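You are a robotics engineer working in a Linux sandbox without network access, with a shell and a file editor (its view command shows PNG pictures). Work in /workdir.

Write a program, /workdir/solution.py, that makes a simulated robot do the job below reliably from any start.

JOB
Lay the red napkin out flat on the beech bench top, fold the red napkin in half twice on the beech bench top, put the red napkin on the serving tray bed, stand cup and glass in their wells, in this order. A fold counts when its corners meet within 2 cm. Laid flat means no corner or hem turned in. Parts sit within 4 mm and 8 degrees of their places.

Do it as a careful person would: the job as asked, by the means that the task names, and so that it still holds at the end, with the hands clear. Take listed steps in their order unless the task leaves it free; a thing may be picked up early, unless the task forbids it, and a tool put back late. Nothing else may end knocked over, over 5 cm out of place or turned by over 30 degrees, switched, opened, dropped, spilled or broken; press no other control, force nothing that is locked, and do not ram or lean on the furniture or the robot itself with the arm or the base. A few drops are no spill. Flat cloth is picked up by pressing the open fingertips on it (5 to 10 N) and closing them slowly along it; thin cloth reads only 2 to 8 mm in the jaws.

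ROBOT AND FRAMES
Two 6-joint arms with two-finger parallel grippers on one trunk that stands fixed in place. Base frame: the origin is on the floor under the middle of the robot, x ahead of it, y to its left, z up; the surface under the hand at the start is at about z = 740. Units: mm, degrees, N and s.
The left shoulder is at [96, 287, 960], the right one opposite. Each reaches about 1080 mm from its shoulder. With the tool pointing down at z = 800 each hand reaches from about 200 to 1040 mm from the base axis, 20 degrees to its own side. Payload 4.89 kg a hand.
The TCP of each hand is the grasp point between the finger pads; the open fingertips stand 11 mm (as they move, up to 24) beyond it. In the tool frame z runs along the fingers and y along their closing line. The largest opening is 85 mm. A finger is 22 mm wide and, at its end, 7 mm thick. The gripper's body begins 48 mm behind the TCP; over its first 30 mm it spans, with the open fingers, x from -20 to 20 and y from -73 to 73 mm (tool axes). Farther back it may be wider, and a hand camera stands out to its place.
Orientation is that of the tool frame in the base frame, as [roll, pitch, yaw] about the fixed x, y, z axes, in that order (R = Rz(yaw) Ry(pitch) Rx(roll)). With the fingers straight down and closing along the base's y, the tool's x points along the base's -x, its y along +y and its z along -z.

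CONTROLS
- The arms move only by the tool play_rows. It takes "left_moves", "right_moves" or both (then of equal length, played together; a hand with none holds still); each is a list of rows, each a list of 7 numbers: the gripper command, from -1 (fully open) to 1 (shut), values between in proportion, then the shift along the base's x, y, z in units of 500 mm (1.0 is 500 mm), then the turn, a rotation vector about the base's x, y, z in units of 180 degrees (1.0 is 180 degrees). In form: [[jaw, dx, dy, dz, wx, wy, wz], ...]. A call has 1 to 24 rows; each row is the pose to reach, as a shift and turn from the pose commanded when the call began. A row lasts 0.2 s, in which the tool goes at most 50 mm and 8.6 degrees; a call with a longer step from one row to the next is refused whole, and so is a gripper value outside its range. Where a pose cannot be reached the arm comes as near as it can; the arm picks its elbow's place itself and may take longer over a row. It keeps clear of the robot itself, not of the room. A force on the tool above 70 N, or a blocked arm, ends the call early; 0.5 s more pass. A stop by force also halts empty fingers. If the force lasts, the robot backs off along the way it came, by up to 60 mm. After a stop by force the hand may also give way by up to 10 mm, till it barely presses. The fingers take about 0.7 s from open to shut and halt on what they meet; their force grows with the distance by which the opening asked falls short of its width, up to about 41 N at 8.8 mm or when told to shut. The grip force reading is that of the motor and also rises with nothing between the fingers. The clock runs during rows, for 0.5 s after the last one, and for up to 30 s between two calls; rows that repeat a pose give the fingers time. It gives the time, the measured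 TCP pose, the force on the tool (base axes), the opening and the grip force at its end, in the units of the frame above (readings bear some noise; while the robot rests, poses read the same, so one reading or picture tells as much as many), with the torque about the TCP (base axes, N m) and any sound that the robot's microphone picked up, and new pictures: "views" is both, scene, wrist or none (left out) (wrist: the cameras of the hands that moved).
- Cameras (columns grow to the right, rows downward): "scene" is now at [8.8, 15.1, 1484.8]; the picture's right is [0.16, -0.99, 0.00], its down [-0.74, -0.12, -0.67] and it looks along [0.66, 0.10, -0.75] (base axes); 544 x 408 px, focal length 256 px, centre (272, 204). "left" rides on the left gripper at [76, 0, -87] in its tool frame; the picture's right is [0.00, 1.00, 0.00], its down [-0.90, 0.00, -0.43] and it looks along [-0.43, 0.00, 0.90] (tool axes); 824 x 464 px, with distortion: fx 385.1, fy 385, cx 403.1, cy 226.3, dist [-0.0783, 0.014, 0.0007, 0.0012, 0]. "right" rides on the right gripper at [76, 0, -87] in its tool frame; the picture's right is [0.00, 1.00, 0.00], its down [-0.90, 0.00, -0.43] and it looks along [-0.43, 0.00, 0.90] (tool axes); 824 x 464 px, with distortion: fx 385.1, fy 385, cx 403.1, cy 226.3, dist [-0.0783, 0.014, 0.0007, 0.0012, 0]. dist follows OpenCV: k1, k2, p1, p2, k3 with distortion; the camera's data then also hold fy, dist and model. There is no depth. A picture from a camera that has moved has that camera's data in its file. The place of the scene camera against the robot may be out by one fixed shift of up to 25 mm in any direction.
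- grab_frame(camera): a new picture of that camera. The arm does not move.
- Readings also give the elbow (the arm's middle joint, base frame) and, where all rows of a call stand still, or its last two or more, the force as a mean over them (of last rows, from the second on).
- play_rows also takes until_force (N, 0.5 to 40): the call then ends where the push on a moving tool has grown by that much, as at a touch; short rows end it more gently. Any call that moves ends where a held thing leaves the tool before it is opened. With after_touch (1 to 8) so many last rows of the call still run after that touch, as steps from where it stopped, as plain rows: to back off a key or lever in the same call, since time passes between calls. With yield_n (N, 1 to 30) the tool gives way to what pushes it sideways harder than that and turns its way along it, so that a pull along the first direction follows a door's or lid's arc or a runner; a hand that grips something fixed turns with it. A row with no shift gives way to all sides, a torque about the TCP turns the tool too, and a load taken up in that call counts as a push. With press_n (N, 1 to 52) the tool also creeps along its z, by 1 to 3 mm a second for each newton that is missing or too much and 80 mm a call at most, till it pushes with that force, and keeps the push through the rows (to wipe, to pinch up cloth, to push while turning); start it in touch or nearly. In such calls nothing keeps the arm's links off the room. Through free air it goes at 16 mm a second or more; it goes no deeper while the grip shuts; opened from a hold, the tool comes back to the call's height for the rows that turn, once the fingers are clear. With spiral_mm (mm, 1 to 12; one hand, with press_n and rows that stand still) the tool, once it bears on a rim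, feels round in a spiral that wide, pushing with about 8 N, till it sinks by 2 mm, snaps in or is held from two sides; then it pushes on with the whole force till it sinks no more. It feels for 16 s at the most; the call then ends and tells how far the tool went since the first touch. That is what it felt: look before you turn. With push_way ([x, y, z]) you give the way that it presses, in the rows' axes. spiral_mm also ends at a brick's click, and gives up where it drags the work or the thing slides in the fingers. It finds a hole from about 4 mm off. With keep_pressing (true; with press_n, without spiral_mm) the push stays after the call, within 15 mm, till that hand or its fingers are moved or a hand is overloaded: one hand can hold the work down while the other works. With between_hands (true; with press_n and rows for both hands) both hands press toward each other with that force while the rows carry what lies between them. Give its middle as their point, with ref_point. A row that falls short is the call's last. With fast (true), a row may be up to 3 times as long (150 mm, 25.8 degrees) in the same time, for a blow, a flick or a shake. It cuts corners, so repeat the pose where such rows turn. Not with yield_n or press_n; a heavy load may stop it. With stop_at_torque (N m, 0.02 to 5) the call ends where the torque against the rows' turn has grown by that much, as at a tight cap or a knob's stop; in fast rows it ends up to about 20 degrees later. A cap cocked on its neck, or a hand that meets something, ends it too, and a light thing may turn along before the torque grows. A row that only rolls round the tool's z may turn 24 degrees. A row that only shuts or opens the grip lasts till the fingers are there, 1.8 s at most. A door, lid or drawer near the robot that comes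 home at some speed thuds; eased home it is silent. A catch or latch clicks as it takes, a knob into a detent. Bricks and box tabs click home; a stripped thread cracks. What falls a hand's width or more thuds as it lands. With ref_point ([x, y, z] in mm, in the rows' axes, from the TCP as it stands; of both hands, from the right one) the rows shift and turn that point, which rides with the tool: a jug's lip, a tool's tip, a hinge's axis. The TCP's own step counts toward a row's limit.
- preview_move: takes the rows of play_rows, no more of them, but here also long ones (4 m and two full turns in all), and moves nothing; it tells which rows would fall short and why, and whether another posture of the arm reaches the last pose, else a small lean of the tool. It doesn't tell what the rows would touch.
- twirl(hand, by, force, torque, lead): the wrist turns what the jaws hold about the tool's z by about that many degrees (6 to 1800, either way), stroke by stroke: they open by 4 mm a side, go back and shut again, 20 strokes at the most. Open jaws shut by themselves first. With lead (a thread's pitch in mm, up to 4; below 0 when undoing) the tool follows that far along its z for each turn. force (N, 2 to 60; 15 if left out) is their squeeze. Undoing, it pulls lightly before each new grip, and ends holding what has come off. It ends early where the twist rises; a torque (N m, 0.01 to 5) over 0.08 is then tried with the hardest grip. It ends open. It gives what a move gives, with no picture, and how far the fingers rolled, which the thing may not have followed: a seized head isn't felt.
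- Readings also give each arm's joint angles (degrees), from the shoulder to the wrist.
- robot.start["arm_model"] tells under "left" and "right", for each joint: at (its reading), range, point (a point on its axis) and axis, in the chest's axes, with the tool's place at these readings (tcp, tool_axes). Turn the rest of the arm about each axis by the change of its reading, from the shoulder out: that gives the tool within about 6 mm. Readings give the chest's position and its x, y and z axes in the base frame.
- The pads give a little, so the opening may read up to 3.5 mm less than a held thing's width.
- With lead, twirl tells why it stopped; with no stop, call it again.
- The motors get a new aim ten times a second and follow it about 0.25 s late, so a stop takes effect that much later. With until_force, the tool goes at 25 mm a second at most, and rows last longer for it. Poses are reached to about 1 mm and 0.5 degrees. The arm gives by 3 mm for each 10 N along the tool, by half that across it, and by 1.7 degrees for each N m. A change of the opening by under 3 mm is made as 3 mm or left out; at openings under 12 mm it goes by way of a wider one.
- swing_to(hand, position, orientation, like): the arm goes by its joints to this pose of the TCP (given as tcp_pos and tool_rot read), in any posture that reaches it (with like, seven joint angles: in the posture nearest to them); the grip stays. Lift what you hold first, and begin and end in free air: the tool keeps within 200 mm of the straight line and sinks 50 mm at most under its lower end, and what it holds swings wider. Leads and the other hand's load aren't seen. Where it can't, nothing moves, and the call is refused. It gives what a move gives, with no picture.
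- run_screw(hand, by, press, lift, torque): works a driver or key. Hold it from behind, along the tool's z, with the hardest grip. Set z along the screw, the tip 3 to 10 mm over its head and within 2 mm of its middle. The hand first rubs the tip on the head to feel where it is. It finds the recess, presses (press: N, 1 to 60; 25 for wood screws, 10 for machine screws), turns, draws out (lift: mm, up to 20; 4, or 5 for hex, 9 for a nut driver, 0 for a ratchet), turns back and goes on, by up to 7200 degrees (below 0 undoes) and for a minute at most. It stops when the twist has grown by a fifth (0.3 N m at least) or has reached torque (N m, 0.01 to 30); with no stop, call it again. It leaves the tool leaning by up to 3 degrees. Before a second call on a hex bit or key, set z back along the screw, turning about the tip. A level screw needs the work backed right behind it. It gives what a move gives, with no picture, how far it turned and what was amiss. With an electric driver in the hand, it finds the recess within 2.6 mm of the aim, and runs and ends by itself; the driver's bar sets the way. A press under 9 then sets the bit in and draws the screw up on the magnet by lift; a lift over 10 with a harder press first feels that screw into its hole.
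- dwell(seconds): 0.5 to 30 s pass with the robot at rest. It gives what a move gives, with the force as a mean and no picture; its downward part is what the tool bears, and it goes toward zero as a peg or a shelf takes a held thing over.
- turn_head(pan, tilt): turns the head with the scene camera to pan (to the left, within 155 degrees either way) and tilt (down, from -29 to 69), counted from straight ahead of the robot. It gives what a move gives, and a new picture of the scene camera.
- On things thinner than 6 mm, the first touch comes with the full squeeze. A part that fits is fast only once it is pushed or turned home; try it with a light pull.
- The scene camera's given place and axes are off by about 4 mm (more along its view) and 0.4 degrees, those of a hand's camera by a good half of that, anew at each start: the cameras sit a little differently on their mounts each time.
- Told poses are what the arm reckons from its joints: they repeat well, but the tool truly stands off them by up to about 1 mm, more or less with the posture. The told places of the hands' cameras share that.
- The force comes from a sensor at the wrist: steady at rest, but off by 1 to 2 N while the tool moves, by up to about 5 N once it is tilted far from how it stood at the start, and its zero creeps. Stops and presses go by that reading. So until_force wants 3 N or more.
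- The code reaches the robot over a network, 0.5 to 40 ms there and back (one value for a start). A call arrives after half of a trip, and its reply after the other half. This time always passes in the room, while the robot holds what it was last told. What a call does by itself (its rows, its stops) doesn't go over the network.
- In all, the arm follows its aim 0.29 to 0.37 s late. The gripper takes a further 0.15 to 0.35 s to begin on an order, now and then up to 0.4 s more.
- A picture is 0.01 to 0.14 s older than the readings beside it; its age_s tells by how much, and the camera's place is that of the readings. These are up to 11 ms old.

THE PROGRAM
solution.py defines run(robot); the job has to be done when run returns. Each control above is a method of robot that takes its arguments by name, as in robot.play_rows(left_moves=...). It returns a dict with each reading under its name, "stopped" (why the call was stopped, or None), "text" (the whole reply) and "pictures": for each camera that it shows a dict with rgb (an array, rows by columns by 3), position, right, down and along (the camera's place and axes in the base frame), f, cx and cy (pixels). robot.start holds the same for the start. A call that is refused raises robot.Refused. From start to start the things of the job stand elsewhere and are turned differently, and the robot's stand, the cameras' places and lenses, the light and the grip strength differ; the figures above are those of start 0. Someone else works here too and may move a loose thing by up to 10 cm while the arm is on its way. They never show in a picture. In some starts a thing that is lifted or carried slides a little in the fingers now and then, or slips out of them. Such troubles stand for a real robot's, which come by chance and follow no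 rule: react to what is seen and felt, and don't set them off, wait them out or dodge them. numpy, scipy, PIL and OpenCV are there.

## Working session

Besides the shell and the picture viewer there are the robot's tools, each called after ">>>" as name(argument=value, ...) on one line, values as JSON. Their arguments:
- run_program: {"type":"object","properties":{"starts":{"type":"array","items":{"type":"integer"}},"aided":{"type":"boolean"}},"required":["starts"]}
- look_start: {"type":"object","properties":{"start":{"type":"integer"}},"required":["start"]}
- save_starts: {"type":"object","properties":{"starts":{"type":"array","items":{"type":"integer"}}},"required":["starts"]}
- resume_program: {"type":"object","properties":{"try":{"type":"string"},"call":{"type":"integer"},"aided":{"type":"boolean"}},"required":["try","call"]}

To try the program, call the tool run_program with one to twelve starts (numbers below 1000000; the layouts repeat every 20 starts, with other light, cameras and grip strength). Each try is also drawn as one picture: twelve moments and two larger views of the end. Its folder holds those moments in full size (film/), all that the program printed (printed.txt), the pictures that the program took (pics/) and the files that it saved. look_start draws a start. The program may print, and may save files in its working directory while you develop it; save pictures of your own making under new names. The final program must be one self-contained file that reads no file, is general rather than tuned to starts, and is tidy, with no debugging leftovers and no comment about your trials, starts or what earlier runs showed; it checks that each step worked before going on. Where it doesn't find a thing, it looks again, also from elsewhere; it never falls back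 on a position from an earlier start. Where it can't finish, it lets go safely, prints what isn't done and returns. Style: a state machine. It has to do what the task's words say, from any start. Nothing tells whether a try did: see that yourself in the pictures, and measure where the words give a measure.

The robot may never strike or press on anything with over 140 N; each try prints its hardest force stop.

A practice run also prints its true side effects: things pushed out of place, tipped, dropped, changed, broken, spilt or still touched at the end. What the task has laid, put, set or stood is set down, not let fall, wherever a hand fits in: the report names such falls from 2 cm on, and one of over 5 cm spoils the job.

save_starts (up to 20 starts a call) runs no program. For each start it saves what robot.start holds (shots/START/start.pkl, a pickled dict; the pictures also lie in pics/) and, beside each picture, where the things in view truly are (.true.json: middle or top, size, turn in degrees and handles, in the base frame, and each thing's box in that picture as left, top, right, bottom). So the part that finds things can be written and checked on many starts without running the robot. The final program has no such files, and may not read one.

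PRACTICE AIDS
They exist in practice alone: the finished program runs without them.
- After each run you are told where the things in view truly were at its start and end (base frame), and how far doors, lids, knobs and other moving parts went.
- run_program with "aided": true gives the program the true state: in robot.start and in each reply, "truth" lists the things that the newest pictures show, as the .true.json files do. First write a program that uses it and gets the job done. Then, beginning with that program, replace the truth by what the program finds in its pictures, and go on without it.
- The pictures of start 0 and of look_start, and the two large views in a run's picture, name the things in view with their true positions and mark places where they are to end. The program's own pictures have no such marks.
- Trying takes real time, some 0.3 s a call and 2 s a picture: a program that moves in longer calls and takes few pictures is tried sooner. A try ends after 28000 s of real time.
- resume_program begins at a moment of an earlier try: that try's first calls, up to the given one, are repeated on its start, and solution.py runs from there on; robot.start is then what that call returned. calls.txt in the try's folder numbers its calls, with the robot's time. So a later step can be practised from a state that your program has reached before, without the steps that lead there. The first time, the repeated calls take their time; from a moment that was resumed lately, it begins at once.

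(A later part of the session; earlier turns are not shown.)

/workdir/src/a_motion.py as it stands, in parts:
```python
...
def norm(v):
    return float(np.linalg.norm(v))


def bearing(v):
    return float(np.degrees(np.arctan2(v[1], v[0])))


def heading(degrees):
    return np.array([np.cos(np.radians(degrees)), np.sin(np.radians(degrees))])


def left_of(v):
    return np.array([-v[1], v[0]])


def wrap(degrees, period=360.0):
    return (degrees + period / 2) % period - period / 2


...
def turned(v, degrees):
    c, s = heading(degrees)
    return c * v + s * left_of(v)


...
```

>>> run_program(starts=[3012,3013,3014,3015,3016,3017,3018,3019,3020,3021,3022,3023], aided=false)

```text
start 3012: the program ran to its end; ended at 597 s after 282 calls; force stops 0; side effects: none; picture: runs/111_start3012/film.png
truly, at the start (base frame, mm): red napkin middle [791.0, -323.0, 747.0], its own corners [[804.0, -185.0, 741.0], [813.0, -414.0, 749.0], [820.0, -289.0, 759.0], [904.0, -374.0, 748.0]], 37% lying open; beech bench top top [780.0, 100.0, 740.0], turned 90.0 degrees; serving tray bed top [772.0, 308.0, 746.0], turned 133.0 degrees; serving tray middle [741.0, 279.0, 747.0], turned 133.0 degrees; orange demitasse cup middle [469.0, -269.0, 767.0], turned 66.0 degrees; small water glass middle [538.0, -422.0, 778.0], turned 32.0 degrees; shipping label middle [725.0, -625.0, 815.0], turned -90.0 degrees; sugar cube box middle [608.0, -620.0, 755.0], turned -87.0 degrees; almond cookie box middle [485.0, -570.0, 759.0], turned -3.0 degrees; label feeder middle [755.0, -625.0, 777.0], turned -90.0 degrees
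truly, at the end (base frame, mm): red napkin middle [778.0, 306.0, 754.0], its own corners [[787.0, 182.0, 747.0], [766.0, 188.0, 751.0], [784.0, 184.0, 749.0], [781.0, 189.0, 748.0]], 23% lying open; beech bench top top [780.0, 100.0, 740.0], turned 90.0 degrees; serving tray bed top [772.0, 308.0, 746.0], turned 133.0 degrees; serving tray middle [741.0, 279.0, 747.0], turned 133.0 degrees; orange demitasse cup middle [697.0, 146.0, 773.0], turned 101.0 degrees; small water glass middle [616.0, 241.0, 784.0], turned 71.0 degrees; almond cookie box middle [485.0, -570.0, 759.0], turned -3.0 degrees; ground coffee pack middle [485.0, -665.0, 760.0], turned 2.0 degrees; sugar cube box middle [608.0, -620.0, 755.0], turned -87.0 degrees; shipping label middle [725.0, -625.0, 815.0], turned -90.0 degrees
truly, parts that move: brown carton left wall turns from 90 (shut) to 0 (open) degrees: 2 at the start, 2 to 2 on the way, 2 at the end; brown carton left bottom flap turns from 90 (shut) to 0 (open) degrees: 0 at the start, 0 to 0 on the way, 0 at the end; brown carton left top flap turns from 90 (shut) to 0 (open) degrees: 0 at the start, 0 to 0 on the way, 0 at the end; brown carton front top flap turns from 90 (shut) to 0 (open) degrees: 0 at the start, 0 to 0 on the way, 0 at the end
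0 s: survey
4 s: prepare
47 s: clear_workplace
78 s: clear_workplace
101 s: clear_workplace
134 s: clear_workplace
134 s: look_at_napkin
134 s: inspect
140 s: open_heap
152 s: inspect
156 s: open_heap
193 s: inspect
199 s: relay
229 s: inspect
238 s: smooth_corners
278 s: inspect
283 s: square_up
296 s: inspect
301 s: relay
329 s: inspect
339 s: smooth_corners
375 s: inspect
381 s: first_fold
412 s: check_first_fold
431 s: check_first_fold
436 s: take_corner
450 s: second_fold
491 s: check_second_fold
497 s: serve_napkin
539 s: check_served
543 s: serve_vessel
567 s: serve_vessel
592 s: serve_vessel
Done.

start 3013: the program ran to its end; ended at 494 s after 226 calls; force stops 0; side effects: none; picture: runs/111_start3013/film.png
truly, at the start (base frame, mm): red napkin middle [713.0, -251.0, 748.0], its own corners [[695.0, -115.0, 741.0], [762.0, -319.0, 756.0], [733.0, -209.0, 753.0], [838.0, -274.0, 749.0]], 36% lying open; beech bench top top [730.0, 200.0, 740.0], turned 90.0 degrees; serving tray bed top [643.0, 407.0, 746.0], turned 144.0 degrees; serving tray middle [619.0, 373.0, 747.0], turned 144.0 degrees; orange demitasse cup middle [429.0, -138.0, 767.0], turned -122.0 degrees; small water glass middle [453.0, -289.0, 778.0], turned 69.0 degrees; almond cookie box middle [435.0, -470.0, 759.0], turned -3.0 degrees; shipping label middle [675.0, -525.0, 815.0], turned -90.0 degrees; sugar cube box middle [558.0, -520.0, 755.0], turned -87.0 degrees
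truly, at the end (base frame, mm): red napkin middle [652.0, 411.0, 756.0], its own corners [[672.0, 298.0, 753.0], [672.0, 299.0, 749.0], [687.0, 301.0, 749.0], [682.0, 292.0, 749.0]], 22% lying open; beech bench top top [730.0, 200.0, 740.0], turned 90.0 degrees; serving tray bed top [643.0, 407.0, 746.0], turned 144.0 degrees; serving tray middle [619.0, 373.0, 747.0], turned 144.0 degrees; orange demitasse cup middle [594.0, 254.0, 773.0], turned -81.0 degrees; small water glass middle [503.0, 313.0, 784.0], turned 111.0 degrees; almond cookie box middle [435.0, -470.0, 759.0], turned -3.0 degrees; ground coffee pack middle [435.0, -565.0, 760.0], turned 2.0 degrees; sugar cube box middle [558.0, -520.0, 755.0], turned -87.0 degrees; shipping label middle [675.0, -525.0, 815.0], turned -90.0 degrees; brown carton left bottom flap middle [418.0, -715.0, 748.0], turned to 0.0 degrees (shut 90.0, open 0.0); label feeder middle [705.0, -525.0, 777.0], turned -90.0 degrees; brown carton left wall middle [500.0, -715.0, 748.0], turned to 2.0 degrees (shut 90.0, open 0.0); brown carton front bottom flap middle [414.0, -745.0, 742.0], turned to 0.0 degrees (shut 90.0, open 0.0); brown carton left top flap middle [582.0, -715.0, 748.0], turned to 0.0 degrees (shut 90.0, open 0.0); brown carton middle [500.0, -745.0, 742.0], turned -90.0 degrees
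truly, parts that move: brown carton left bottom flap turns from 90 (shut) to 0 (open) degrees: 0 at the start, 0 to 0 on the way, 0 at the end; brown carton left wall turns from 90 (shut) to 0 (open) degrees: 2 at the start, 2 to 2 on the way, 2 at the end; brown carton left top flap turns from 90 (shut) to 0 (open) degrees: 0 at the start, 0 to 0 on the way, 0 at the end; brown carton front bottom flap turns from 90 (shut) to 0 (open) degrees: 0 at the start, 0 to 0 on the way, 0 at the end
0 s: survey
4 s: prepare
46 s: clear_workplace
81 s: clear_workplace
116 s: clear_workplace
116 s: look_at_napkin
116 s: inspect
119 s: open_heap
156 s: inspect
161 s: relay
189 s: inspect
199 s: smooth_corners
238 s: inspect
243 s: square_up
254 s: inspect
259 s: first_fold
294 s: check_first_fold
312 s: check_first_fold
317 s: take_corner
329 s: second_fold
370 s: check_second_fold
376 s: serve_napkin
421 s: check_served
424 s: serve_vessel
453 s: serve_vessel
490 s: serve_vessel
Done.

start 3014: the program ran to its end; ended at 545 s after 256 calls; force stops 0; side effects: none; picture: runs/111_start3014/film.png
truly, at the start (base frame, mm): red napkin middle [732.0, -331.0, 747.0], its own corners [[661.0, -221.0, 741.0], [795.0, -369.0, 758.0], [734.0, -283.0, 753.0], [856.0, -301.0, 749.0]], 36% lying open; beech bench top top [730.0, 100.0, 740.0], turned 90.0 degrees; serving tray bed top [639.0, 247.0, 746.0], turned 63.0 degrees; serving tray middle [601.0, 266.0, 747.0], turned 63.0 degrees; orange demitasse cup middle [405.0, -266.0, 767.0], turned 134.0 degrees; small water glass middle [532.0, -431.0, 778.0], turned 129.0 degrees; shipping label middle [675.0, -625.0, 815.0], turned -90.0 degrees; sugar cube box middle [558.0, -620.0, 755.0], turned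 -87.0 degrees; almond cookie box middle [435.0, -570.0, 759.0], turned -3.0 degrees; label feeder middle [705.0, -625.0, 777.0], turned -90.0 degrees; ground coffee pack middle [435.0, -665.0, 760.0], turned 2.0 degrees
truly, at the end (base frame, mm): red napkin middle [638.0, 243.0, 754.0], its own corners [[659.0, 137.0, 750.0], [647.0, 130.0, 747.0], [663.0, 124.0, 749.0], [673.0, 129.0, 748.0]], 23% lying open; beech bench top top [730.0, 100.0, 740.0], turned 90.0 degrees; serving tray bed top [639.0, 247.0, 746.0], turned 63.0 degrees; serving tray middle [601.0, 266.0, 747.0], turned 63.0 degrees; orange demitasse cup middle [481.0, 266.0, 773.0], turned -180.0 degrees; small water glass middle [524.0, 371.0, 784.0], turned 162.0 degrees; almond cookie box middle [435.0, -570.0, 759.0], turned -3.0 degrees; ground coffee pack middle [435.0, -665.0, 760.0], turned 2.0 degrees; sugar cube box middle [558.0, -620.0, 755.0], turned -87.0 degrees; shipping label middle [675.0, -625.0, 815.0], turned -90.0 degrees; label feeder middle [705.0, -625.0, 777.0], turned -90.0 degrees
truly, parts that move: brown carton left wall turns from 90 (shut) to 0 (open) degrees: 2 at the start, 2 to 2 on the way, 2 at the end; brown carton left top flap turns from 90 (shut) to 0 (open) degrees: 0 at the start, 0 to 0 on the way, 0 at the end; brown carton left bottom flap turns from 90 (shut) to 0 (open) degrees: 0 at the start, 0 to 0 on the way, 0 at the end; brown carton front top flap turns from 90 (shut) to 0 (open) degrees: 0 at the start, 0 to 0 on the way, 0 at the end
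0 s: survey
5 s: prepare
48 s: clear_workplace
84 s: clear_workplace
clear_workplace: the glass has moved
89 s: recover
91 s: survey
96 s: prepare
96 s: clear_workplace
clear_workplace: the glass is not where it was
100 s: recover
102 s: survey
106 s: prepare
106 s: clear_workplace
127 s: clear_workplace
163 s: clear_workplace
163 s: look_at_napkin
163 s: inspect
168 s: open_heap
203 s: inspect
209 s: relay
242 s: inspect
251 s: smooth_corners
292 s: inspect
298 s: square_up
310 s: inspect
316 s: first_fold
348 s: check_first_fold
367 s: check_first_fold
372 s: take_corner
386 s: second_fold
425 s: check_second_fold
431 s: serve_napkin
478 s: check_served
482 s: serve_vessel
509 s: serve_vessel
539 s: serve_vessel
Done.

start 3015: the program ran to its end; ended at 534 s after 256 calls; force stops 0; side effects: none; picture: runs/111_start3015/film.png
truly, at the start (base frame, mm): red napkin middle [725.0, -241.0, 747.0], its own corners [[712.0, -112.0, 741.0], [769.0, -323.0, 750.0], [748.0, -198.0, 753.0], [849.0, -269.0, 749.0]], 36% lying open; beech bench top top [730.0, 200.0, 740.0], turned 90.0 degrees; serving tray bed top [582.0, 340.0, 746.0], turned -117.0 degrees; serving tray middle [619.0, 321.0, 747.0], turned -117.0 degrees; orange demitasse cup middle [498.0, -223.0, 767.0], turned 155.0 degrees; small water glass middle [484.0, -314.0, 778.0], turned 81.0 degrees; shipping label middle [675.0, -525.0, 815.0], turned -90.0 degrees; almond cookie box middle [435.0, -470.0, 759.0], turned -3.0 degrees; sugar cube box middle [558.0, -520.0, 755.0], turned -87.0 degrees
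truly, at the end (base frame, mm): red napkin middle [579.0, 340.0, 754.0], its own corners [[602.0, 229.0, 749.0], [609.0, 226.0, 748.0], [612.0, 223.0, 747.0], [612.0, 224.0, 748.0]], 22% lying open; beech bench top top [730.0, 200.0, 740.0], turned 90.0 degrees; serving tray bed top [582.0, 340.0, 746.0], turned -117.0 degrees; serving tray middle [619.0, 321.0, 747.0], turned -117.0 degrees; orange demitasse cup middle [759.0, 321.0, 773.0], turned -170.0 degrees; small water glass middle [699.0, 216.0, 784.0], turned 118.0 degrees; almond cookie box middle [435.0, -470.0, 759.0], turned -3.0 degrees; ground coffee pack middle [435.0, -565.0, 760.0], turned 2.0 degrees; sugar cube box middle [558.0, -520.0, 755.0], turned -87.0 degrees; shipping label middle [675.0, -525.0, 815.0], turned -90.0 degrees; brown carton left bottom flap middle [418.0, -715.0, 748.0], turned to 0.0 degrees (shut 90.0, open 0.0); label feeder middle [705.0, -525.0, 777.0], turned -90.0 degrees; brown carton left wall middle [500.0, -715.0, 748.0], turned to 2.0 degrees (shut 90.0, open 0.0); brown carton front bottom flap middle [414.0, -745.0, 742.0], turned to 0.0 degrees (shut 90.0, open 0.0); brown carton left top flap middle [582.0, -715.0, 748.0], turned to 0.0 degrees (shut 90.0, open 0.0); brown carton middle [500.0, -745.0, 742.0], turned -90.0 degrees
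truly, parts that move: brown carton left wall turns from 90 (shut) to 0 (open) degrees: 2 at the start, 2 to 2 on the way, 2 at the end; brown carton left top flap turns from 90 (shut) to 0 (open) degrees: 0 at the start, 0 to 0 on the way, 0 at the end; brown carton front top flap turns from 90 (shut) to 0 (open) degrees: 0 at the start, 0 to 0 on the way, 0 at the end; brown carton left bottom flap turns from 90 (shut) to 0 (open) degrees: 0 at the start, 0 to 0 on the way, 0 at the end; brown carton front bottom flap turns from 90 (shut) to 0 (open) degrees: 0 at the start, 0 to 0 on the way, 0 at the end
0 s: survey
4 s: prepare
47 s: clear_workplace
83 s: clear_workplace
clear_workplace: the glass has moved
91 s: recover
93 s: survey
99 s: prepare
99 s: clear_workplace
clear_workplace: the glass is not where it was
103 s: recover
104 s: survey
108 s: prepare
108 s: clear_workplace
129 s: clear_workplace
163 s: clear_workplace
163 s: look_at_napkin
163 s: inspect
166 s: open_heap
204 s: inspect
209 s: relay
239 s: inspect
248 s: smooth_corners
287 s: inspect
292 s: square_up
304 s: inspect
309 s: first_fold
341 s: check_first_fold
360 s: check_first_fold
365 s: take_corner
378 s: second_fold
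416 s: check_second_fold
422 s: serve_napkin
470 s: check_served
474 s: serve_vessel
500 s: serve_vessel
529 s: serve_vessel
Done.

start 3016: the program ran to its end; ended at 537 s after 259 calls; force stops 0; side effects: none; picture: runs/111_start3016/film.png
truly, at the start (base frame, mm): red napkin middle [840.0, -196.0, 748.0], its own corners [[816.0, -68.0, 741.0], [881.0, -241.0, 753.0], [856.0, -153.0, 754.0], [968.0, -208.0, 749.0]], 36% lying open; beech bench top top [830.0, 250.0, 740.0], turned 90.0 degrees; serving tray bed top [727.0, 410.0, 746.0], turned 126.0 degrees; serving tray middle [693.0, 386.0, 747.0], turned 126.0 degrees; orange demitasse cup middle [600.0, -145.0, 767.0], turned -139.0 degrees; small water glass middle [557.0, -263.0, 778.0], turned 22.0 degrees; shipping label middle [775.0, -475.0, 815.0], turned -90.0 degrees; almond cookie box middle [535.0, -420.0, 759.0], turned -3.0 degrees; sugar cube box middle [658.0, -470.0, 755.0], turned -87.0 degrees; label feeder middle [805.0, -475.0, 777.0], turned -90.0 degrees; ground coffee pack middle [535.0, -515.0, 760.0], turned 2.0 degrees
truly, at the end (base frame, mm): red napkin middle [729.0, 411.0, 755.0], its own corners [[691.0, 318.0, 751.0], [705.0, 306.0, 748.0], [713.0, 296.0, 747.0], [708.0, 293.0, 747.0]], 23% lying open; beech bench top top [830.0, 250.0, 740.0], turned 90.0 degrees; serving tray bed top [727.0, 410.0, 746.0], turned 126.0 degrees; serving tray middle [693.0, 386.0, 747.0], turned 126.0 degrees; orange demitasse cup middle [634.0, 280.0, 773.0], turned -103.0 degrees; small water glass middle [565.0, 365.0, 784.0], turned 70.0 degrees; ground coffee pack middle [535.0, -515.0, 760.0], turned 2.0 degrees; almond cookie box middle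 [535.0, -420.0, 759.0], turned -3.0 degrees; brown carton left bottom flap middle [518.0, -665.0, 748.0], turned to 0.0 degrees (shut 90.0, open 0.0); sugar cube box middle [658.0, -470.0, 755.0], turned -87.0 degrees; brown carton front bottom flap middle [514.0, -695.0, 742.0], turned to 0.0 degrees (shut 90.0, open 0.0); brown carton left wall middle [600.0, -665.0, 748.0], turned to 2.0 degrees (shut 90.0, open 0.0); shipping label middle [775.0, -475.0, 815.0], turned -90.0 degrees; brown carton middle [600.0, -695.0, 742.0], turned -90.0 degrees
truly, parts that move: brown carton left wall turns from 90 (shut) to 0 (open) degrees: 2 at the start, 2 to 2 on the way, 2 at the end; brown carton left bottom flap turns from 90 (shut) to 0 (open) degrees: 0 at the start, 0 to 0 on the way, 0 at the end; brown carton left top flap turns from 90 (shut) to 0 (open) degrees: 0 at the start, 0 to 0 on the way, 0 at the end; brown carton front bottom flap turns from 90 (shut) to 0 (open) degrees: 0 at the start, 0 to 0 on the way, 0 at the end
0 s: survey
4 s: prepare
46 s: clear_workplace
78 s: clear_workplace
114 s: clear_workplace
114 s: look_at_napkin
114 s: inspect
118 s: open_heap
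132 s: inspect
134 s: open_heap
165 s: inspect
170 s: relay
200 s: inspect
210 s: smooth_corners
250 s: inspect
256 s: square_up
268 s: inspect
273 s: first_fold
304 s: check_first_fold
323 s: check_first_fold
328 s: take_corner
341 s: second_fold
382 s: check_second_fold
388 s: serve_napkin
435 s: check_served
439 s: serve_vessel
468 s: serve_vessel
serve_vessel: the glass was not gripped
480 s: recover
484 s: survey
489 s: prepare
489 s: serve_vessel
serve_vessel: the glass is not where it was
494 s: recover
496 s: survey
500 s: prepare
500 s: serve_vessel
532 s: serve_vessel
Done.

start 3017: the program ran to its end; ended at 733 s after 319 calls; force stops 0; side effects: none; picture: runs/111_start3017/film.png
truly, at the start (base frame, mm): red napkin middle [794.0, -158.0, 747.0], its own corners [[726.0, -49.0, 741.0], [834.0, -185.0, 751.0], [794.0, -109.0, 754.0], [916.0, -119.0, 749.0]], 36% lying open; beech bench top top [830.0, 250.0, 740.0], turned 90.0 degrees; serving tray bed top [753.0, 358.0, 746.0], turned -159.0 degrees; serving tray middle [768.0, 319.0, 747.0], turned -159.0 degrees; orange demitasse cup middle [543.0, -104.0, 767.0], turned -27.0 degrees; small water glass middle [628.0, -297.0, 778.0], turned 74.0 degrees; almond cookie box middle [535.0, -420.0, 759.0], turned -3.0 degrees; shipping label middle [775.0, -475.0, 815.0], turned -90.0 degrees; sugar cube box middle [658.0, -470.0, 755.0], turned -87.0 degrees; label feeder middle [805.0, -475.0, 777.0], turned -90.0 degrees; ground coffee pack middle [535.0, -515.0, 760.0], turned 2.0 degrees
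truly, at the end (base frame, mm): red napkin middle [671.0, 8.0, 744.0], its own corners [[715.0, -108.0, 742.0], [694.0, -80.0, 742.0], [704.0, -105.0, 742.0], [704.0, -105.0, 751.0]], 27% lying open; beech bench top top [830.0, 250.0, 740.0], turned 90.0 degrees; serving tray bed top [753.0, 358.0, 746.0], turned -159.0 degrees; serving tray middle [768.0, 319.0, 747.0], turned -159.0 degrees; orange demitasse cup middle [486.0, 375.0, 767.0], turned -4.0 degrees; small water glass middle [496.0, 525.0, 778.0], turned 121.0 degrees; ground coffee pack middle [535.0, -515.0, 760.0], turned 2.0 degrees; almond cookie box middle [535.0, -420.0, 759.0], turned -3.0 degrees; brown carton left bottom flap middle [518.0, -665.0, 748.0], turned to 0.0 degrees (shut 90.0, open 0.0); sugar cube box middle [658.0, -470.0, 755.0], turned -87.0 degrees; brown carton front bottom flap middle [514.0, -695.0, 742.0], turned to 0.0 degrees (shut 90.0, open 0.0); brown carton left wall middle [600.0, -665.0, 748.0], turned to 2.0 degrees (shut 90.0, open 0.0); shipping label middle [775.0, -475.0, 815.0], turned -90.0 degrees; brown carton middle [600.0, -695.0, 742.0], turned -90.0 degrees
truly, parts that move: brown carton left wall turns from 90 (shut) to 0 (open) degrees: 2 at the start, 2 to 2 on the way, 2 at the end; brown carton left top flap turns from 90 (shut) to 0 (open) degrees: 0 at the start, 0 to 0 on the way, 0 at the end; brown carton left bottom flap turns from 90 (shut) to 0 (open) degrees: 0 at the start, 0 to 0 on the way, 0 at the end; brown carton front top flap turns from 90 (shut) to 0 (open) degrees: 0 at the start, 0 to 0 on the way, 0 at the end; brown carton front bottom flap turns from 90 (shut) to 0 (open) degrees: 0 at the start, 0 to 0 on the way, 0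 at the end
0 s: survey
4 s: prepare
48 s: clear_workplace
76 s: clear_workplace
95 s: clear_workplace
128 s: clear_workplace
128 s: look_at_napkin
128 s: inspect
131 s: open_heap
142 s: inspect
147 s: open_heap
175 s: inspect
181 s: relay
209 s: inspect
215 s: smooth_corners
252 s: inspect
258 s: first_fold
284 s: check_first_fold
check_first_fold: the corners do not meet
291 s: inspect
295 s: open_heap
324 s: inspect
330 s: open_heap
361 s: inspect
367 s: open_heap
397 s: inspect
403 s: open_heap
433 s: inspect
439 s: open_heap
469 s: inspect
475 s: open_heap
504 s: inspect
510 s: relay
540 s: inspect
546 s: relay
575 s: inspect
584 s: smooth_corners
618 s: inspect
624 s: first_fold
651 s: check_first_fold
671 s: check_first_fold
676 s: take_corner
689 s: second_fold
Not done: put the napkin on the tray; stand the cup in its well; stand the glass in its well

start 3018: the program ran to its end; ended at 722 s after 301 calls; force stops 0; side effects: none; picture: runs/111_start3018/film.png
truly, at the start (base frame, mm): red napkin middle [653.0, -298.0, 748.0], its own corners [[626.0, -162.0, 741.0], [692.0, -367.0, 758.0], [674.0, -254.0, 753.0], [781.0, -317.0, 749.0]], 37% lying open; beech bench top top [730.0, 150.0, 740.0], turned 90.0 degrees; serving tray bed top [527.0, 247.0, 746.0], turned -108.0 degrees; serving tray middle [567.0, 234.0, 747.0], turned -108.0 degrees; orange demitasse cup middle [396.0, -235.0, 767.0], turned 103.0 degrees; small water glass middle [504.0, -379.0, 778.0], turned 60.0 degrees; shipping label middle [675.0, -575.0, 815.0], turned -90.0 degrees; almond cookie box middle [435.0, -520.0, 759.0], turned -3.0 degrees; sugar cube box middle [558.0, -570.0, 755.0], turned -87.0 degrees; label feeder middle [705.0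, -575.0, 777.0], turned -90.0 degrees
truly, at the end (base frame, mm): red napkin middle [579.0, -177.0, 742.0], its own corners [[363.0, -44.0, 744.0], [449.0, -357.0, 742.0], [780.0, -310.0, 750.0], [702.0, 35.0, 741.0]], 96% lying open; beech bench top top [730.0, 150.0, 740.0], turned 90.0 degrees; serving tray bed top [527.0, 247.0, 746.0], turned -108.0 degrees; serving tray middle [567.0, 234.0, 747.0], turned -108.0 degrees; orange demitasse cup middle [855.0, 297.0, 767.0], turned 132.0 degrees; small water glass middle [758.0, 425.0, 778.0], turned 112.0 degrees; almond cookie box middle [435.0, -520.0, 759.0], turned -3.0 degrees; ground coffee pack middle [435.0, -615.0, 760.0], turned 2.0 degrees; sugar cube box middle [558.0, -570.0, 755.0], turned -87.0 degrees; shipping label middle [675.0, -575.0, 815.0], turned -90.0 degrees; label feeder middle [705.0, -575.0, 777.0], turned -90.0 degrees; brown carton left bottom flap middle [418.0, -765.0, 748.0], turned to 0.0 degrees (shut 90.0, open 0.0); brown carton left wall middle [500.0, -765.0, 748.0], turned to 2.0 degrees (shut 90.0, open 0.0)
truly, parts that move: brown carton left wall turns from 90 (shut) to 0 (open) degrees: 2 at the start, 2 to 2 on the way, 2 at the end; brown carton left bottom flap turns from 90 (shut) to 0 (open) degrees: 0 at the start, 0 to 0 on the way, 0 at the end; brown carton left top flap turns from 90 (shut) to 0 (open) degrees: 0 at the start, 0 to 0 on the way, 0 at the end; brown carton front top flap turns from 90 (shut) to 0 (open) degrees: 0 at the start, 0 to 0 on the way, 0 at the end
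0 s: survey
4 s: prepare
49 s: clear_workplace
88 s: clear_workplace
107 s: clear_workplace
146 s: clear_workplace
146 s: look_at_napkin
146 s: inspect
150 s: open_heap
187 s: inspect
193 s: relay
223 s: inspect
229 s: smooth_corners
266 s: inspect
271 s: square_up
284 s: inspect
290 s: first_fold
319 s: check_first_fold
338 s: check_first_fold
346 s: take_corner
364 s: second_fold
406 s: check_second_fold
check_second_fold: the corners do not meet
410 s: inspect
412 s: open_heap
412 s: draw_out
450 s: inspect
454 s: open_heap
464 s: inspect
467 s: open_heap
496 s: inspect
502 s: open_heap
533 s: inspect
540 s: open_heap
570 s: inspect
576 s: open_heap
576 s: draw_out
609 s: inspect
611 s: open_heap
642 s: inspect
648 s: open_heap
679 s: inspect
685 s: relay
Not done: fold the napkin twice; put the napkin on the tray; stand the cup in its well; stand the glass in its well

start 3019: the program ran to its end; ended at 503 s after 236 calls; force stops 0; side effects: none; picture: runs/111_start3019/film.png
truly, at the start (base frame, mm): red napkin middle [793.0, -150.0, 748.0], its own corners [[752.0, -7.0, 741.0], [834.0, -216.0, 757.0], [812.0, -105.0, 753.0], [921.0, -167.0, 749.0]], 37% lying open; beech bench top top [830.0, 250.0, 740.0], turned 90.0 degrees; serving tray bed top [775.0, 448.0, 746.0], turned 0.0 degrees; serving tray middle [775.0, 490.0, 747.0], turned 0.0 degrees; orange demitasse cup middle [547.0, -92.0, 767.0], turned -88.0 degrees; small water glass middle [574.0, -212.0, 778.0], turned -49.0 degrees; almond cookie box middle [535.0, -420.0, 759.0], turned -3.0 degrees; sugar cube box middle [658.0, -470.0, 755.0], turned -87.0 degrees
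truly, at the end (base frame, mm): red napkin middle [773.0, 450.0, 752.0], its own corners [[679.0, 379.0, 748.0], [684.0, 372.0, 748.0], [685.0, 372.0, 747.0], [694.0, 366.0, 749.0]], 23% lying open; beech bench top top [830.0, 250.0, 740.0], turned 90.0 degrees; serving tray bed top [775.0, 448.0, 746.0], turned 0.0 degrees; serving tray middle [775.0, 490.0, 747.0], turned 0.0 degrees; orange demitasse cup middle [709.0, 613.0, 773.0], turned -34.0 degrees; small water glass middle [834.0, 607.0, 784.0], turned -6.0 degrees; ground coffee pack middle [535.0, -515.0, 760.0], turned 2.0 degrees; almond cookie box middle [535.0, -420.0, 759.0], turned -3.0 degrees; brown carton left bottom flap middle [518.0, -665.0, 748.0], turned to 0.0 degrees (shut 90.0, open 0.0); sugar cube box middle [658.0, -470.0, 755.0], turned -87.0 degrees; brown carton front bottom flap middle [514.0, -695.0, 742.0], turned to 0.0 degrees (shut 90.0, open 0.0); brown carton left wall middle [600.0, -665.0, 748.0], turned to 2.0 degrees (shut 90.0, open 0.0); shipping label middle [775.0, -475.0, 815.0], turned -90.0 degrees; brown carton middle [600.0, -695.0, 742.0], turned -90.0 degrees
truly, parts that move: brown carton left wall turns from 90 (shut) to 0 (open) degrees: 2 at the start, 2 to 2 on the way, 2 at the end; brown carton left bottom flap turns from 90 (shut) to 0 (open) degrees: 0 at the start, 0 to 0 on the way, 0 at the end; brown carton left top flap turns from 90 (shut) to 0 (open) degrees: 0 at the start, 0 to 0 on the way, 0 at the end; brown carton front bottom flap turns from 90 (shut) to 0 (open) degrees: 0 at the start, 0 to 0 on the way, 0 at the end
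0 s: survey
4 s: prepare
44 s: clear_workplace
82 s: clear_workplace
120 s: clear_workplace
120 s: look_at_napkin
120 s: inspect
125 s: open_heap
138 s: inspect
140 s: open_heap
175 s: inspect
180 s: relay
210 s: inspect
223 s: smooth_corners
258 s: inspect
263 s: square_up
274 s: inspect
279 s: first_fold
311 s: check_first_fold
330 s: check_first_fold
335 s: take_corner
348 s: second_fold
384 s: check_second_fold
391 s: serve_napkin
438 s: check_served
442 s: serve_vessel
467 s: serve_vessel
497 s: serve_vessel
Done.

start 3020: the program ran to its end; ended at 607 s after 358 calls; force stops 0; side effects: none; picture: runs/111_start3020/film.png
truly, at the start (base frame, mm): red napkin middle [870.0, -134.0, 747.0], its own corners [[835.0, -13.0, 741.0], [916.0, -180.0, 755.0], [885.0, -89.0, 754.0], [999.0, -137.0, 749.0]], 36% lying open; beech bench top top [880.0, 300.0, 740.0], turned 90.0 degrees; serving tray bed top [738.0, 444.0, 746.0], turned -144.0 degrees; serving tray middle [763.0, 410.0, 747.0], turned -144.0 degrees; orange demitasse cup middle [549.0, -103.0, 767.0], turned -110.0 degrees; small water glass middle [605.0, -230.0, 778.0], turned -15.0 degrees; almond cookie box middle [585.0, -370.0, 759.0], turned -3.0 degrees; shipping label middle [825.0, -425.0, 815.0], turned -90.0 degrees; sugar cube box middle [708.0, -420.0, 755.0], turned -87.0 degrees; ground coffee pack middle [585.0, -465.0, 760.0], turned 2.0 degrees; label feeder middle [855.0, -425.0, 777.0], turned -90.0 degrees
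truly, at the end (base frame, mm): red napkin middle [720.0, -12.0, 745.0], its own corners [[759.0, -125.0, 741.0], [751.0, -123.0, 754.0], [762.0, -122.0, 742.0], [750.0, -124.0, 741.0]], 25% lying open; beech bench top top [880.0, 300.0, 740.0], turned 90.0 degrees; serving tray bed top [738.0, 444.0, 746.0], turned -144.0 degrees; serving tray middle [763.0, 410.0, 747.0], turned -144.0 degrees; orange demitasse cup middle [570.0, 701.0, 767.0], turned -57.0 degrees; small water glass middle [544.0, 363.0, 778.0], turned 12.0 degrees; ground coffee pack middle [585.0, -465.0, 760.0], turned 2.0 degrees; almond cookie box middle [585.0, -370.0, 759.0], turned -3.0 degrees; brown carton left bottom flap middle [568.0, -615.0, 748.0], turned to 0.0 degrees (shut 90.0, open 0.0); brown carton front bottom flap middle [564.0, -645.0, 742.0], turned to 0.0 degrees (shut 90.0, open 0.0); brown carton left wall middle [650.0, -615.0, 748.0], turned to 2.0 degrees (shut 90.0, open 0.0); sugar cube box middle [708.0, -420.0, 755.0], turned -87.0 degrees; brown carton middle [650.0, -645.0, 742.0], turned -90.0 degrees
truly, parts that move: brown carton left wall turns from 90 (shut) to 0 (open) degrees: 2 at the start, 2 to 2 on the way, 2 at the end; brown carton left bottom flap turns from 90 (shut) to 0 (open) degrees: 0 at the start, 0 to 0 on the way, 0 at the end; brown carton left top flap turns from 90 (shut) to 0 (open) degrees: 0 at the start, 0 to 0 on the way, 0 at the end; brown carton front bottom flap turns from 90 (shut) to 0 (open) degrees: 0 at the start, 0 to 0 on the way, 0 at the end
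 s: first_fold
351 s: check_first_fold
369 s: check_first_fold
374 s: take_corner
386 s: second_fold
423 s: check_second_fold
430 s: serve_napkin
serve_napkin: no way onto the tray
434 s: recover
435 s: survey
441 s: prepare
441 s: clear_workplace
441 s: look_at_napkin
441 s: check_second_fold
444 s: serve_napkin
serve_napkin: no way onto the tray
447 s: recover
448 s: survey
453 s: prepare
453 s: clear_workplace
453 s: look_at_napkin
453 s: check_second_fold
457 s: serve_napkin
serve_napkin: no way onto the tray
459 s: recover
461 s: survey
466 s: prepare
466 s: clear_workplace
466 s: look_at_napkin
466 s: check_second_fold
469 s: serve_napkin
serve_napkin: no way onto the tray
472 s: recover
474 s: survey
478 s: prepare
478 s: clear_workplace
478 s: look_at_napkin
478 s: check_second_fold
481 s: serve_napkin
serve_napkin: no way onto the tray
484 s: recover
486 s: survey
491 s: prepare
491 s: clear_workplace
491 s: look_at_napkin
491 s: check_second_fold
494 s: serve_napkin
serve_napkin: no way onto the tray
496 s: recover
498 s: survey
503 s: prepare
503 s: clear_workplace
503 s: look_at_napkin
503 s: check_second_fold
506 s: serve_napkin
serve_napkin: no way onto the tray
509 s: recover
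511 s: survey
516 s: prepare
516 s: clear_workplace
516 s: look_at_napkin
516 s: check_second_fold
519 s: serve_napkin
serve_napkin: no way onto the tray
521 s: recover
523 s: survey
528 s: prepare
528 s: clear_workplace
528 s: look_at_napkin
528 s: check_second_fold
531 s: serve_napkin
serve_napkin: no way onto the tray
534 s: recover
535 s: survey
540 s: prepare
540 s: clear_workplace
540 s: look_at_napkin
540 s: check_second_fold
543 s: serve_napkin
serve_napkin: no way onto the tray
546 s: recover
548 s: survey
553 s: prepare
553 s: clear_workplace
553 s: look_at_napkin
553 s: check_second_fold
556 s: serve_napkin
serve_napkin: no way onto the tray
558 s: recover
560 s: survey
565 s: prepare
565 s: clear_workplace
565 s: look_at_napkin
565 s: check_second_fold
568 s: serve_napkin
serve_napkin: no way onto the tray
571 s: recover
573 s: survey
578 s: prepare
578 s: clear_workplace
578 s: look_at_napkin
578 s: check_second_fold
581 s: serve_napkin
serve_napkin: no way onto the tray
583 s: recover
585 s: survey
590 s: prepare
590 s: clear_workplace
590 s: look_at_napkin
590 s: check_second_fold
593 s: serve_napkin
serve_napkin: no way onto the tray
596 s: recover
597 s: survey
Not done: put the napkin on the tray; stand the cup in its well; stand the glass in its well

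start 3021: the program ran to its end; ended at 533 s after 261 calls; force stops 0; side effects: none; picture: runs/111_start3021/film.png
truly, at the start (base frame, mm): red napkin middle [682.0, -238.0, 748.0], its own corners [[634.0, -107.0, 741.0], [734.0, -292.0, 759.0], [696.0, -193.0, 753.0], [810.0, -241.0, 749.0]], 36% lying open; beech bench top top [680.0, 200.0, 740.0], turned 90.0 degrees; serving tray bed top [554.0, 264.0, 746.0], turned 27.0 degrees; serving tray middle [535.0, 301.0, 747.0], turned 27.0 degrees; orange demitasse cup middle [423.0, -233.0, 767.0], turned 20.0 degrees; small water glass middle [412.0, -319.0, 778.0], turned -101.0 degrees; shipping label middle [625.0, -525.0, 815.0], turned -90.0 degrees; label feeder middle [655.0, -525.0, 777.0], turned -90.0 degrees; sugar cube box middle [508.0, -520.0, 755.0], turned -87.0 degrees; almond cookie box middle [385.0, -470.0, 759.0], turned -3.0 degrees; ground coffee pack middle [385.0, -565.0, 760.0], turned 2.0 degrees
truly, at the end (base frame, mm): red napkin middle [555.0, 268.0, 754.0], its own corners [[513.0, 152.0, 747.0], [514.0, 155.0, 748.0], [511.0, 156.0, 749.0], [523.0, 151.0, 747.0]], 23% lying open; beech bench top top [680.0, 200.0, 740.0], turned 90.0 degrees; serving tray bed top [554.0, 264.0, 746.0], turned 27.0 degrees; serving tray middle [535.0, 301.0, 747.0], turned 27.0 degrees; orange demitasse cup middle [428.0, 368.0, 773.0], turned 84.0 degrees; small water glass middle [532.0, 432.0, 784.0], turned -46.0 degrees; almond cookie box middle [385.0, -470.0, 759.0], turned -3.0 degrees; shipping label middle [625.0, -525.0, 815.0], turned -90.0 degrees; ground coffee pack middle [385.0, -565.0, 760.0], turned 2.0 degrees; sugar cube box middle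 [508.0, -520.0, 755.0], turned -87.0 degrees; label feeder middle [655.0, -525.0, 777.0], turned -90.0 degrees; brown carton left wall middle [450.0, -715.0, 748.0], turned to 2.0 degrees (shut 90.0, open 0.0); brown carton left bottom flap middle [368.0, -715.0, 748.0], turned to 0.0 degrees (shut 90.0, open 0.0); brown carton left top flap middle [532.0, -715.0, 748.0], turned to 0.0 degrees (shut 90.0, open 0.0); brown carton middle [450.0, -745.0, 742.0], turned -90.0 degrees; brown carton front bottom flap middle [364.0, -745.0, 742.0], turned to 0.0 degrees (shut 90.0, open 0.0)
truly, parts that move: brown carton left bottom flap turns from 90 (shut) to 0 (open) degrees: 0 at the start, 0 to 0 on the way, 0 at the end; brown carton left wall turns from 90 (shut) to 0 (open) degrees: 2 at the start, 2 to 2 on the way, 2 at the end; brown carton left top flap turns from 90 (shut) to 0 (open) degrees: 0 at the start, 0 to 0 on the way, 0 at the end; brown carton front bottom flap turns from 90 (shut) to 0 (open) degrees: 0 at the start, 0 to 0 on the way, 0 at the end
0 s: survey
4 s: prepare
46 s: clear_workplace
85 s: clear_workplace
clear_workplace: the glass has moved
93 s: recover
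95 s: survey
101 s: prepare
101 s: clear_workplace
clear_workplace: the glass is not where it was
106 s: recover
107 s: survey
112 s: prepare
112 s: clear_workplace
149 s: clear_workplace
149 s: look_at_napkin
149 s: inspect
153 s: open_heap
190 s: inspect
196 s: relay
226 s: inspect
232 s: smooth_corners
267 s: inspect
272 s: square_up
285 s: inspect
290 s: first_fold
319 s: check_first_fold
338 s: check_first_fold
345 s: take_corner
363 s: second_fold
second_fold: the fingers closed on nothing
374 s: second_fold
411 s: check_second_fold
415 s: serve_napkin
431 s: check_second_fold
433 s: serve_napkin
473 s: check_served
477 s: serve_vessel
504 s: serve_vessel
528 s: serve_vessel
Done.

start 3022: the program ran to its end; ended at 501 s after 239 calls; force stops 0; side effects: none; picture: runs/111_start3022/film.png
truly, at the start (base frame, mm): red napkin middle [814.0, -119.0, 747.0], its own corners [[817.0, 12.0, 741.0], [846.0, -202.0, 758.0], [851.0, -59.0, 759.0], [936.0, -163.0, 749.0]], 36% lying open; beech bench top top [830.0, 300.0, 740.0], turned 90.0 degrees; serving tray bed top [612.0, 644.0, 746.0], turned -169.0 degrees; serving tray middle [621.0, 603.0, 747.0], turned -169.0 degrees; orange demitasse cup middle [564.0, -126.0, 767.0], turned -101.0 degrees; small water glass middle [570.0, -237.0, 778.0], turned -16.0 degrees; almond cookie box middle [535.0, -370.0, 759.0], turned -3.0 degrees; sugar cube box middle [658.0, -420.0, 755.0], turned -87.0 degrees; shipping label middle [775.0, -425.0, 815.0], turned -90.0 degrees; ground coffee pack middle [535.0, -465.0, 760.0], turned 2.0 degrees
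truly, at the end (base frame, mm): red napkin middle [601.0, 650.0, 755.0], its own corners [[527.0, 565.0, 749.0], [527.0, 563.0, 748.0], [526.0, 555.0, 747.0], [527.0, 557.0, 748.0]], 22% lying open; beech bench top top [830.0, 300.0, 740.0], turned 90.0 degrees; serving tray bed top [612.0, 644.0, 746.0], turned -169.0 degrees; serving tray middle [621.0, 603.0, 747.0], turned -169.0 degrees; orange demitasse cup middle [698.0, 509.0, 773.0], turned -73.0 degrees; small water glass middle [587.0, 475.0, 784.0], turned 23.0 degrees; ground coffee pack middle [535.0, -465.0, 760.0], turned 2.0 degrees; almond cookie box middle [535.0, -370.0, 759.0], turned -3.0 degrees; brown carton left bottom flap middle [518.0, -615.0, 748.0], turned to 0.0 degrees (shut 90.0, open 0.0); brown carton front bottom flap middle [514.0, -645.0, 742.0], turned to 0.0 degrees (shut 90.0, open 0.0); brown carton left wall middle [600.0, -615.0, 748.0], turned to 2.0 degrees (shut 90.0, open 0.0); sugar cube box middle [658.0, -420.0, 755.0], turned -87.0 degrees; brown carton middle [600.0, -645.0, 742.0], turned -90.0 degrees; shipping label middle [775.0, -425.0, 815.0], turned -90.0 degrees; brown carton left top flap middle [682.0, -615.0, 748.0], turned to 0.0 degrees (shut 90.0, open 0.0)
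truly, parts that move: brown carton left wall turns from 90 (shut) to 0 (open) degrees: 2 at the start, 2 to 2 on the way, 2 at the end; brown carton left bottom flap turns from 90 (shut) to 0 (open) degrees: 0 at the start, 0 to 0 on the way, 0 at the end; brown carton left top flap turns from 90 (shut) to 0 (open) degrees: 0 at the start, 0 to 0 on the way, 0 at the end; brown carton front bottom flap turns from 90 (shut) to 0 (open) degrees: 0 at the start, 0 to 0 on the way, 0 at the end; brown carton front top flap turns from 90 (shut) to 0 (open) degrees: 0 at the start, 0 to 0 on the way, 0 at the end
0 s: survey
4 s: prepare
46 s: clear_workplace
84 s: clear_workplace
126 s: clear_workplace
126 s: look_at_napkin
126 s: inspect
132 s: open_heap
146 s: inspect
150 s: open_heap
178 s: inspect
184 s: relay
214 s: inspect
226 s: smooth_corners
262 s: inspect
266 s: square_up
278 s: inspect
283 s: first_fold
316 s: check_first_fold
335 s: check_first_fold
340 s: take_corner
353 s: second_fold
390 s: check_second_fold
396 s: serve_napkin
437 s: check_served
441 s: serve_vessel
465 s: serve_vessel
496 s: serve_vessel
Done.

start 3023: the program ran to its end; ended at 512 s after 244 calls; force stops 0; side effects: none; picture: runs/111_start3023/film.png
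truly, at the start (base frame, mm): red napkin middle [781.0, -219.0, 747.0], its own corners [[744.0, -96.0, 741.0], [825.0, -270.0, 756.0], [796.0, -175.0, 753.0], [909.0, -223.0, 749.0]], 36% lying open; beech bench top top [780.0, 250.0, 740.0], turned 90.0 degrees; serving tray bed top [683.0, 289.0, 746.0], turned 36.0 degrees; serving tray middle [659.0, 323.0, 747.0], turned 36.0 degrees; orange demitasse cup middle [471.0, -141.0, 767.0], turned -118.0 degrees; small water glass middle [535.0, -236.0, 778.0], turned -12.0 degrees; almond cookie box middle [485.0, -420.0, 759.0], turned -3.0 degrees
truly, at the end (base frame, mm): red napkin middle [682.0, 286.0, 754.0], its own corners [[682.0, 165.0, 747.0], [664.0, 177.0, 748.0], [672.0, 170.0, 747.0], [682.0, 163.0, 747.0]], 23% lying open; beech bench top top [780.0, 250.0, 740.0], turned 90.0 degrees; serving tray bed top [683.0, 289.0, 746.0], turned 36.0 degrees; serving tray middle [659.0, 323.0, 747.0], turned 36.0 degrees; orange demitasse cup middle [539.0, 394.0, 773.0], turned -68.0 degrees; small water glass middle [637.0, 452.0, 784.0], turned 40.0 degrees; ground coffee pack middle [485.0, -515.0, 760.0], turned 2.0 degrees; almond cookie box middle [485.0, -420.0, 759.0], turned -3.0 degrees; sugar cube box middle [608.0, -470.0, 755.0], turned -87.0 degrees; brown carton left bottom flap middle [468.0, -665.0, 748.0], turned to 0.0 degrees (shut 90.0, open 0.0); shipping label middle [725.0, -475.0, 815.0], turned -90.0 degrees; brown carton left wall middle [550.0, -665.0, 748.0], turned to 2.0 degrees (shut 90.0, open 0.0); brown carton front bottom flap middle [464.0, -695.0, 742.0], turned to 0.0 degrees (shut 90.0, open 0.0); brown carton middle [550.0, -695.0, 742.0], turned -90.0 degrees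; brown carton left top flap middle [632.0, -665.0, 748.0], turned to 0.0 degrees (shut 90.0, open 0.0); label feeder middle [755.0, -475.0, 777.0], turned -90.0 degrees
truly, parts that move: brown carton left wall turns from 90 (shut) to 0 (open) degrees: 2 at the start, 2 to 2 on the way, 2 at the end; brown carton left bottom flap turns from 90 (shut) to 0 (open) degrees: 0 at the start, 0 to 0 on the way, 0 at the end; brown carton left top flap turns from 90 (shut) to 0 (open) degrees: 0 at the start, 0 to 0 on the way, 0 at the end; brown carton front bottom flap turns from 90 (shut) to 0 (open) degrees: 0 at the start, 0 to 0 on the way, 0 at the end
0 s: survey
4 s: prepare
45 s: clear_workplace
76 s: clear_workplace
111 s: clear_workplace
111 s: look_at_napkin
111 s: inspect
116 s: open_heap
129 s: inspect
131 s: open_heap
167 s: inspect
172 s: relay
201 s: inspect
211 s: smooth_corners
251 s: inspect
256 s: square_up
269 s: inspect
274 s: first_fold
305 s: check_first_fold
324 s: check_first_fold
329 s: take_corner
342 s: second_fold
383 s: check_second_fold
391 s: serve_napkin
404 s: check_second_fold
410 s: serve_napkin
456 s: check_served
459 s: serve_vessel
483 s: serve_vessel
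507 s: serve_vessel
Done.
```

```bash
cd /workdir/dev; cat > w6.py <<'E'
import sys
exec(open('/workdir/src/a_motion.py').read())
from scipy.spatial.distance import pdist
# centre, own corners, tray centre, tray yaw(truth), cup, glass
E={3012:((778,306),[[787,182,747],[766,188,751],[784,184,749],[781,189,748]],(741,279),133,(697,146),(616,241)),
3013:((652,411),[[672,298,753],[672,299,749],[687,301,749],[682,292,749]],(619,373),144,(594,254),(503,313)),
3014:((638,243),[[659,137,750],[647,130,747],[663,124,749],[673,129,748]],(601,266),63,(481,266),(524,371)),
3015:((579,340),[[602,229,749],[609,226,748],[612,223,747],[612,224,748]],(619,321),-117,(759,321),(699,216)),
3016:((729,411),[[691,318,751],[705,306,748],[713,296,747],[708,293,747]],(693,386),126,(634,280),(565,365)),
3017:((671,8),[[715,-108,742],[694,-80,742],[704,-105,742],[704,-105,751]],None,0,0,0),
3019:((773,450),[[679,379,748],[684,372,748],[685,372,747],[694,366,749]],(775,490),0,(709,613),(834,607)),
3020:((720,-12),[[759,-125,741],[751,-123,754],[762,-122,742],[750,-124,741]],None,0,0,0),
3021:((555,268),[[513,152,747],[514,155,748],[511,156,749],[523,151,747]],(535,301),27,(428,368),(532,432)),
3022:((601,650),[[527,565,749],[527,563,748],[526,555,747],[527,557,748]],(621,603),-169,(698,509),(587,475)),
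3023:((682,286),[[682,165,747],[664,177,748],[672,170,747],[682,163,747]],(659,323),36,(539,394),(637,452))}
for s,(c,oc,t,yaw,cup,gl) in E.items():
    oc=np.array(oc,float); o=bearing(oc[:,:2].mean(0)-c)
    if t: o+=wrap(yaw+45-o,90)
    sd=1 if s in(3012,3021) else -1
    al=heading(o-45*sd); ac=-sd*left_of(al); ax=np.array([al,ac]); m=oc[:,:2].mean(0)
    ve=[] if not t else [round(norm(np.array(v)-t-turned(np.array(w),yaw+90)),1) for v,w in ((cup,(119,58)),(gl,(119,-58)))]
    print(s,[(ax@(q[:2]-m)).round().astype(int).tolist() for q in oc],'max',pdist(oc).max().round(1),ve)
E
python3 w6.py; ls ../runs/111_start3016 ../runs/111_start3016/pics | head -90 | tr '\n' ' '
```

```text
3012 [[-3, -8], [8, 11], [-2, -4], [-3, 1]] max 22.2 [10.0, 1.8]
3013 [[-5, -3], [-6, -2], [5, 8], [6, -2]] max 15.8 [11.5, 2.3]
3014 [[-5, 6], [-12, -6], [5, -4], [12, 5]] max 26.0 [12.6, 2.8]
3015 [[-8, 0], [0, 1], [4, -1], [4, 0]] max 11.8 [8.0, 0.8]
3016 [[-20, -2], [-2, 2], [11, 3], [10, -3]] max 31.4 [11.3, 3.1]
3017 [[13, -3], [-18, 12], [2, -5], [2, -5]] max 35.0 []
3019 [[-7, -6], [0, -2], [0, 0], [6, 8]] max 19.9 [8.9, 2.2]
3020 [[4, 0], [-4, -2], [5, 4], [-5, -3]] max 16.3 []
3021 [[3, 0], [0, 2], [3, 4], [-6, -6]] max 13.2 [12.8, 1.5]
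3022 [[-5, 1], [-3, 1], [5, -2], [3, 0]] max 10.2 [12.0, 0.3]
3023 [[7, 3], [-13, -4], [-3, -2], [9, 2]] max 22.8 [9.4, 1.7]
../runs/111_start3016: calls.txt film film.png pics printed.txt solution.py  ../runs/111_start3016/pics: 000_left.json 000_left.png 000_right.json 000_right.png 000_scene.json 000_scene.png 002_left.json 002_left.png 003_right.json 003_right.png 005_left.json 005_left.png 006_right.json 006_right.png 009_left.json 009_left.png 012_left.json 012_left.png 016_left.json 016_left.png 021_left.json 021_left.png 025_left.json 025_left.png 028_right.json 028_right.png 032_right.json 032_right.png 037_right.json 037_right.png 041_right.json 041_right.png 043_right.json 043_right.png 046_left.json 046_left.png 061_right.json 061_right.png 064_left.json 064_left.png 079_right.json 079_right.png 081_right.json 081_right.png 089_right.json 089_right.png 092_right.json 092_right.png 104_right.json 104_right.png 107_right.json 107_right.png 109_right.json 109_right.png 121_right.json 121_right.png 123_right.json 123_right.png 126_right.json 126_right.png 148_right.json 148_right.png 150_right.json 150_right.png 152_right.json 152_right.png 159_right.json 159_right.png 161_right.json 161_right.png 165_right.json 165_right.png 175_right.json 175_right.png 177_right.json 177_right.png 180_right.json 180_right.png 186_right.json 186_right.png 188_right.json 
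```

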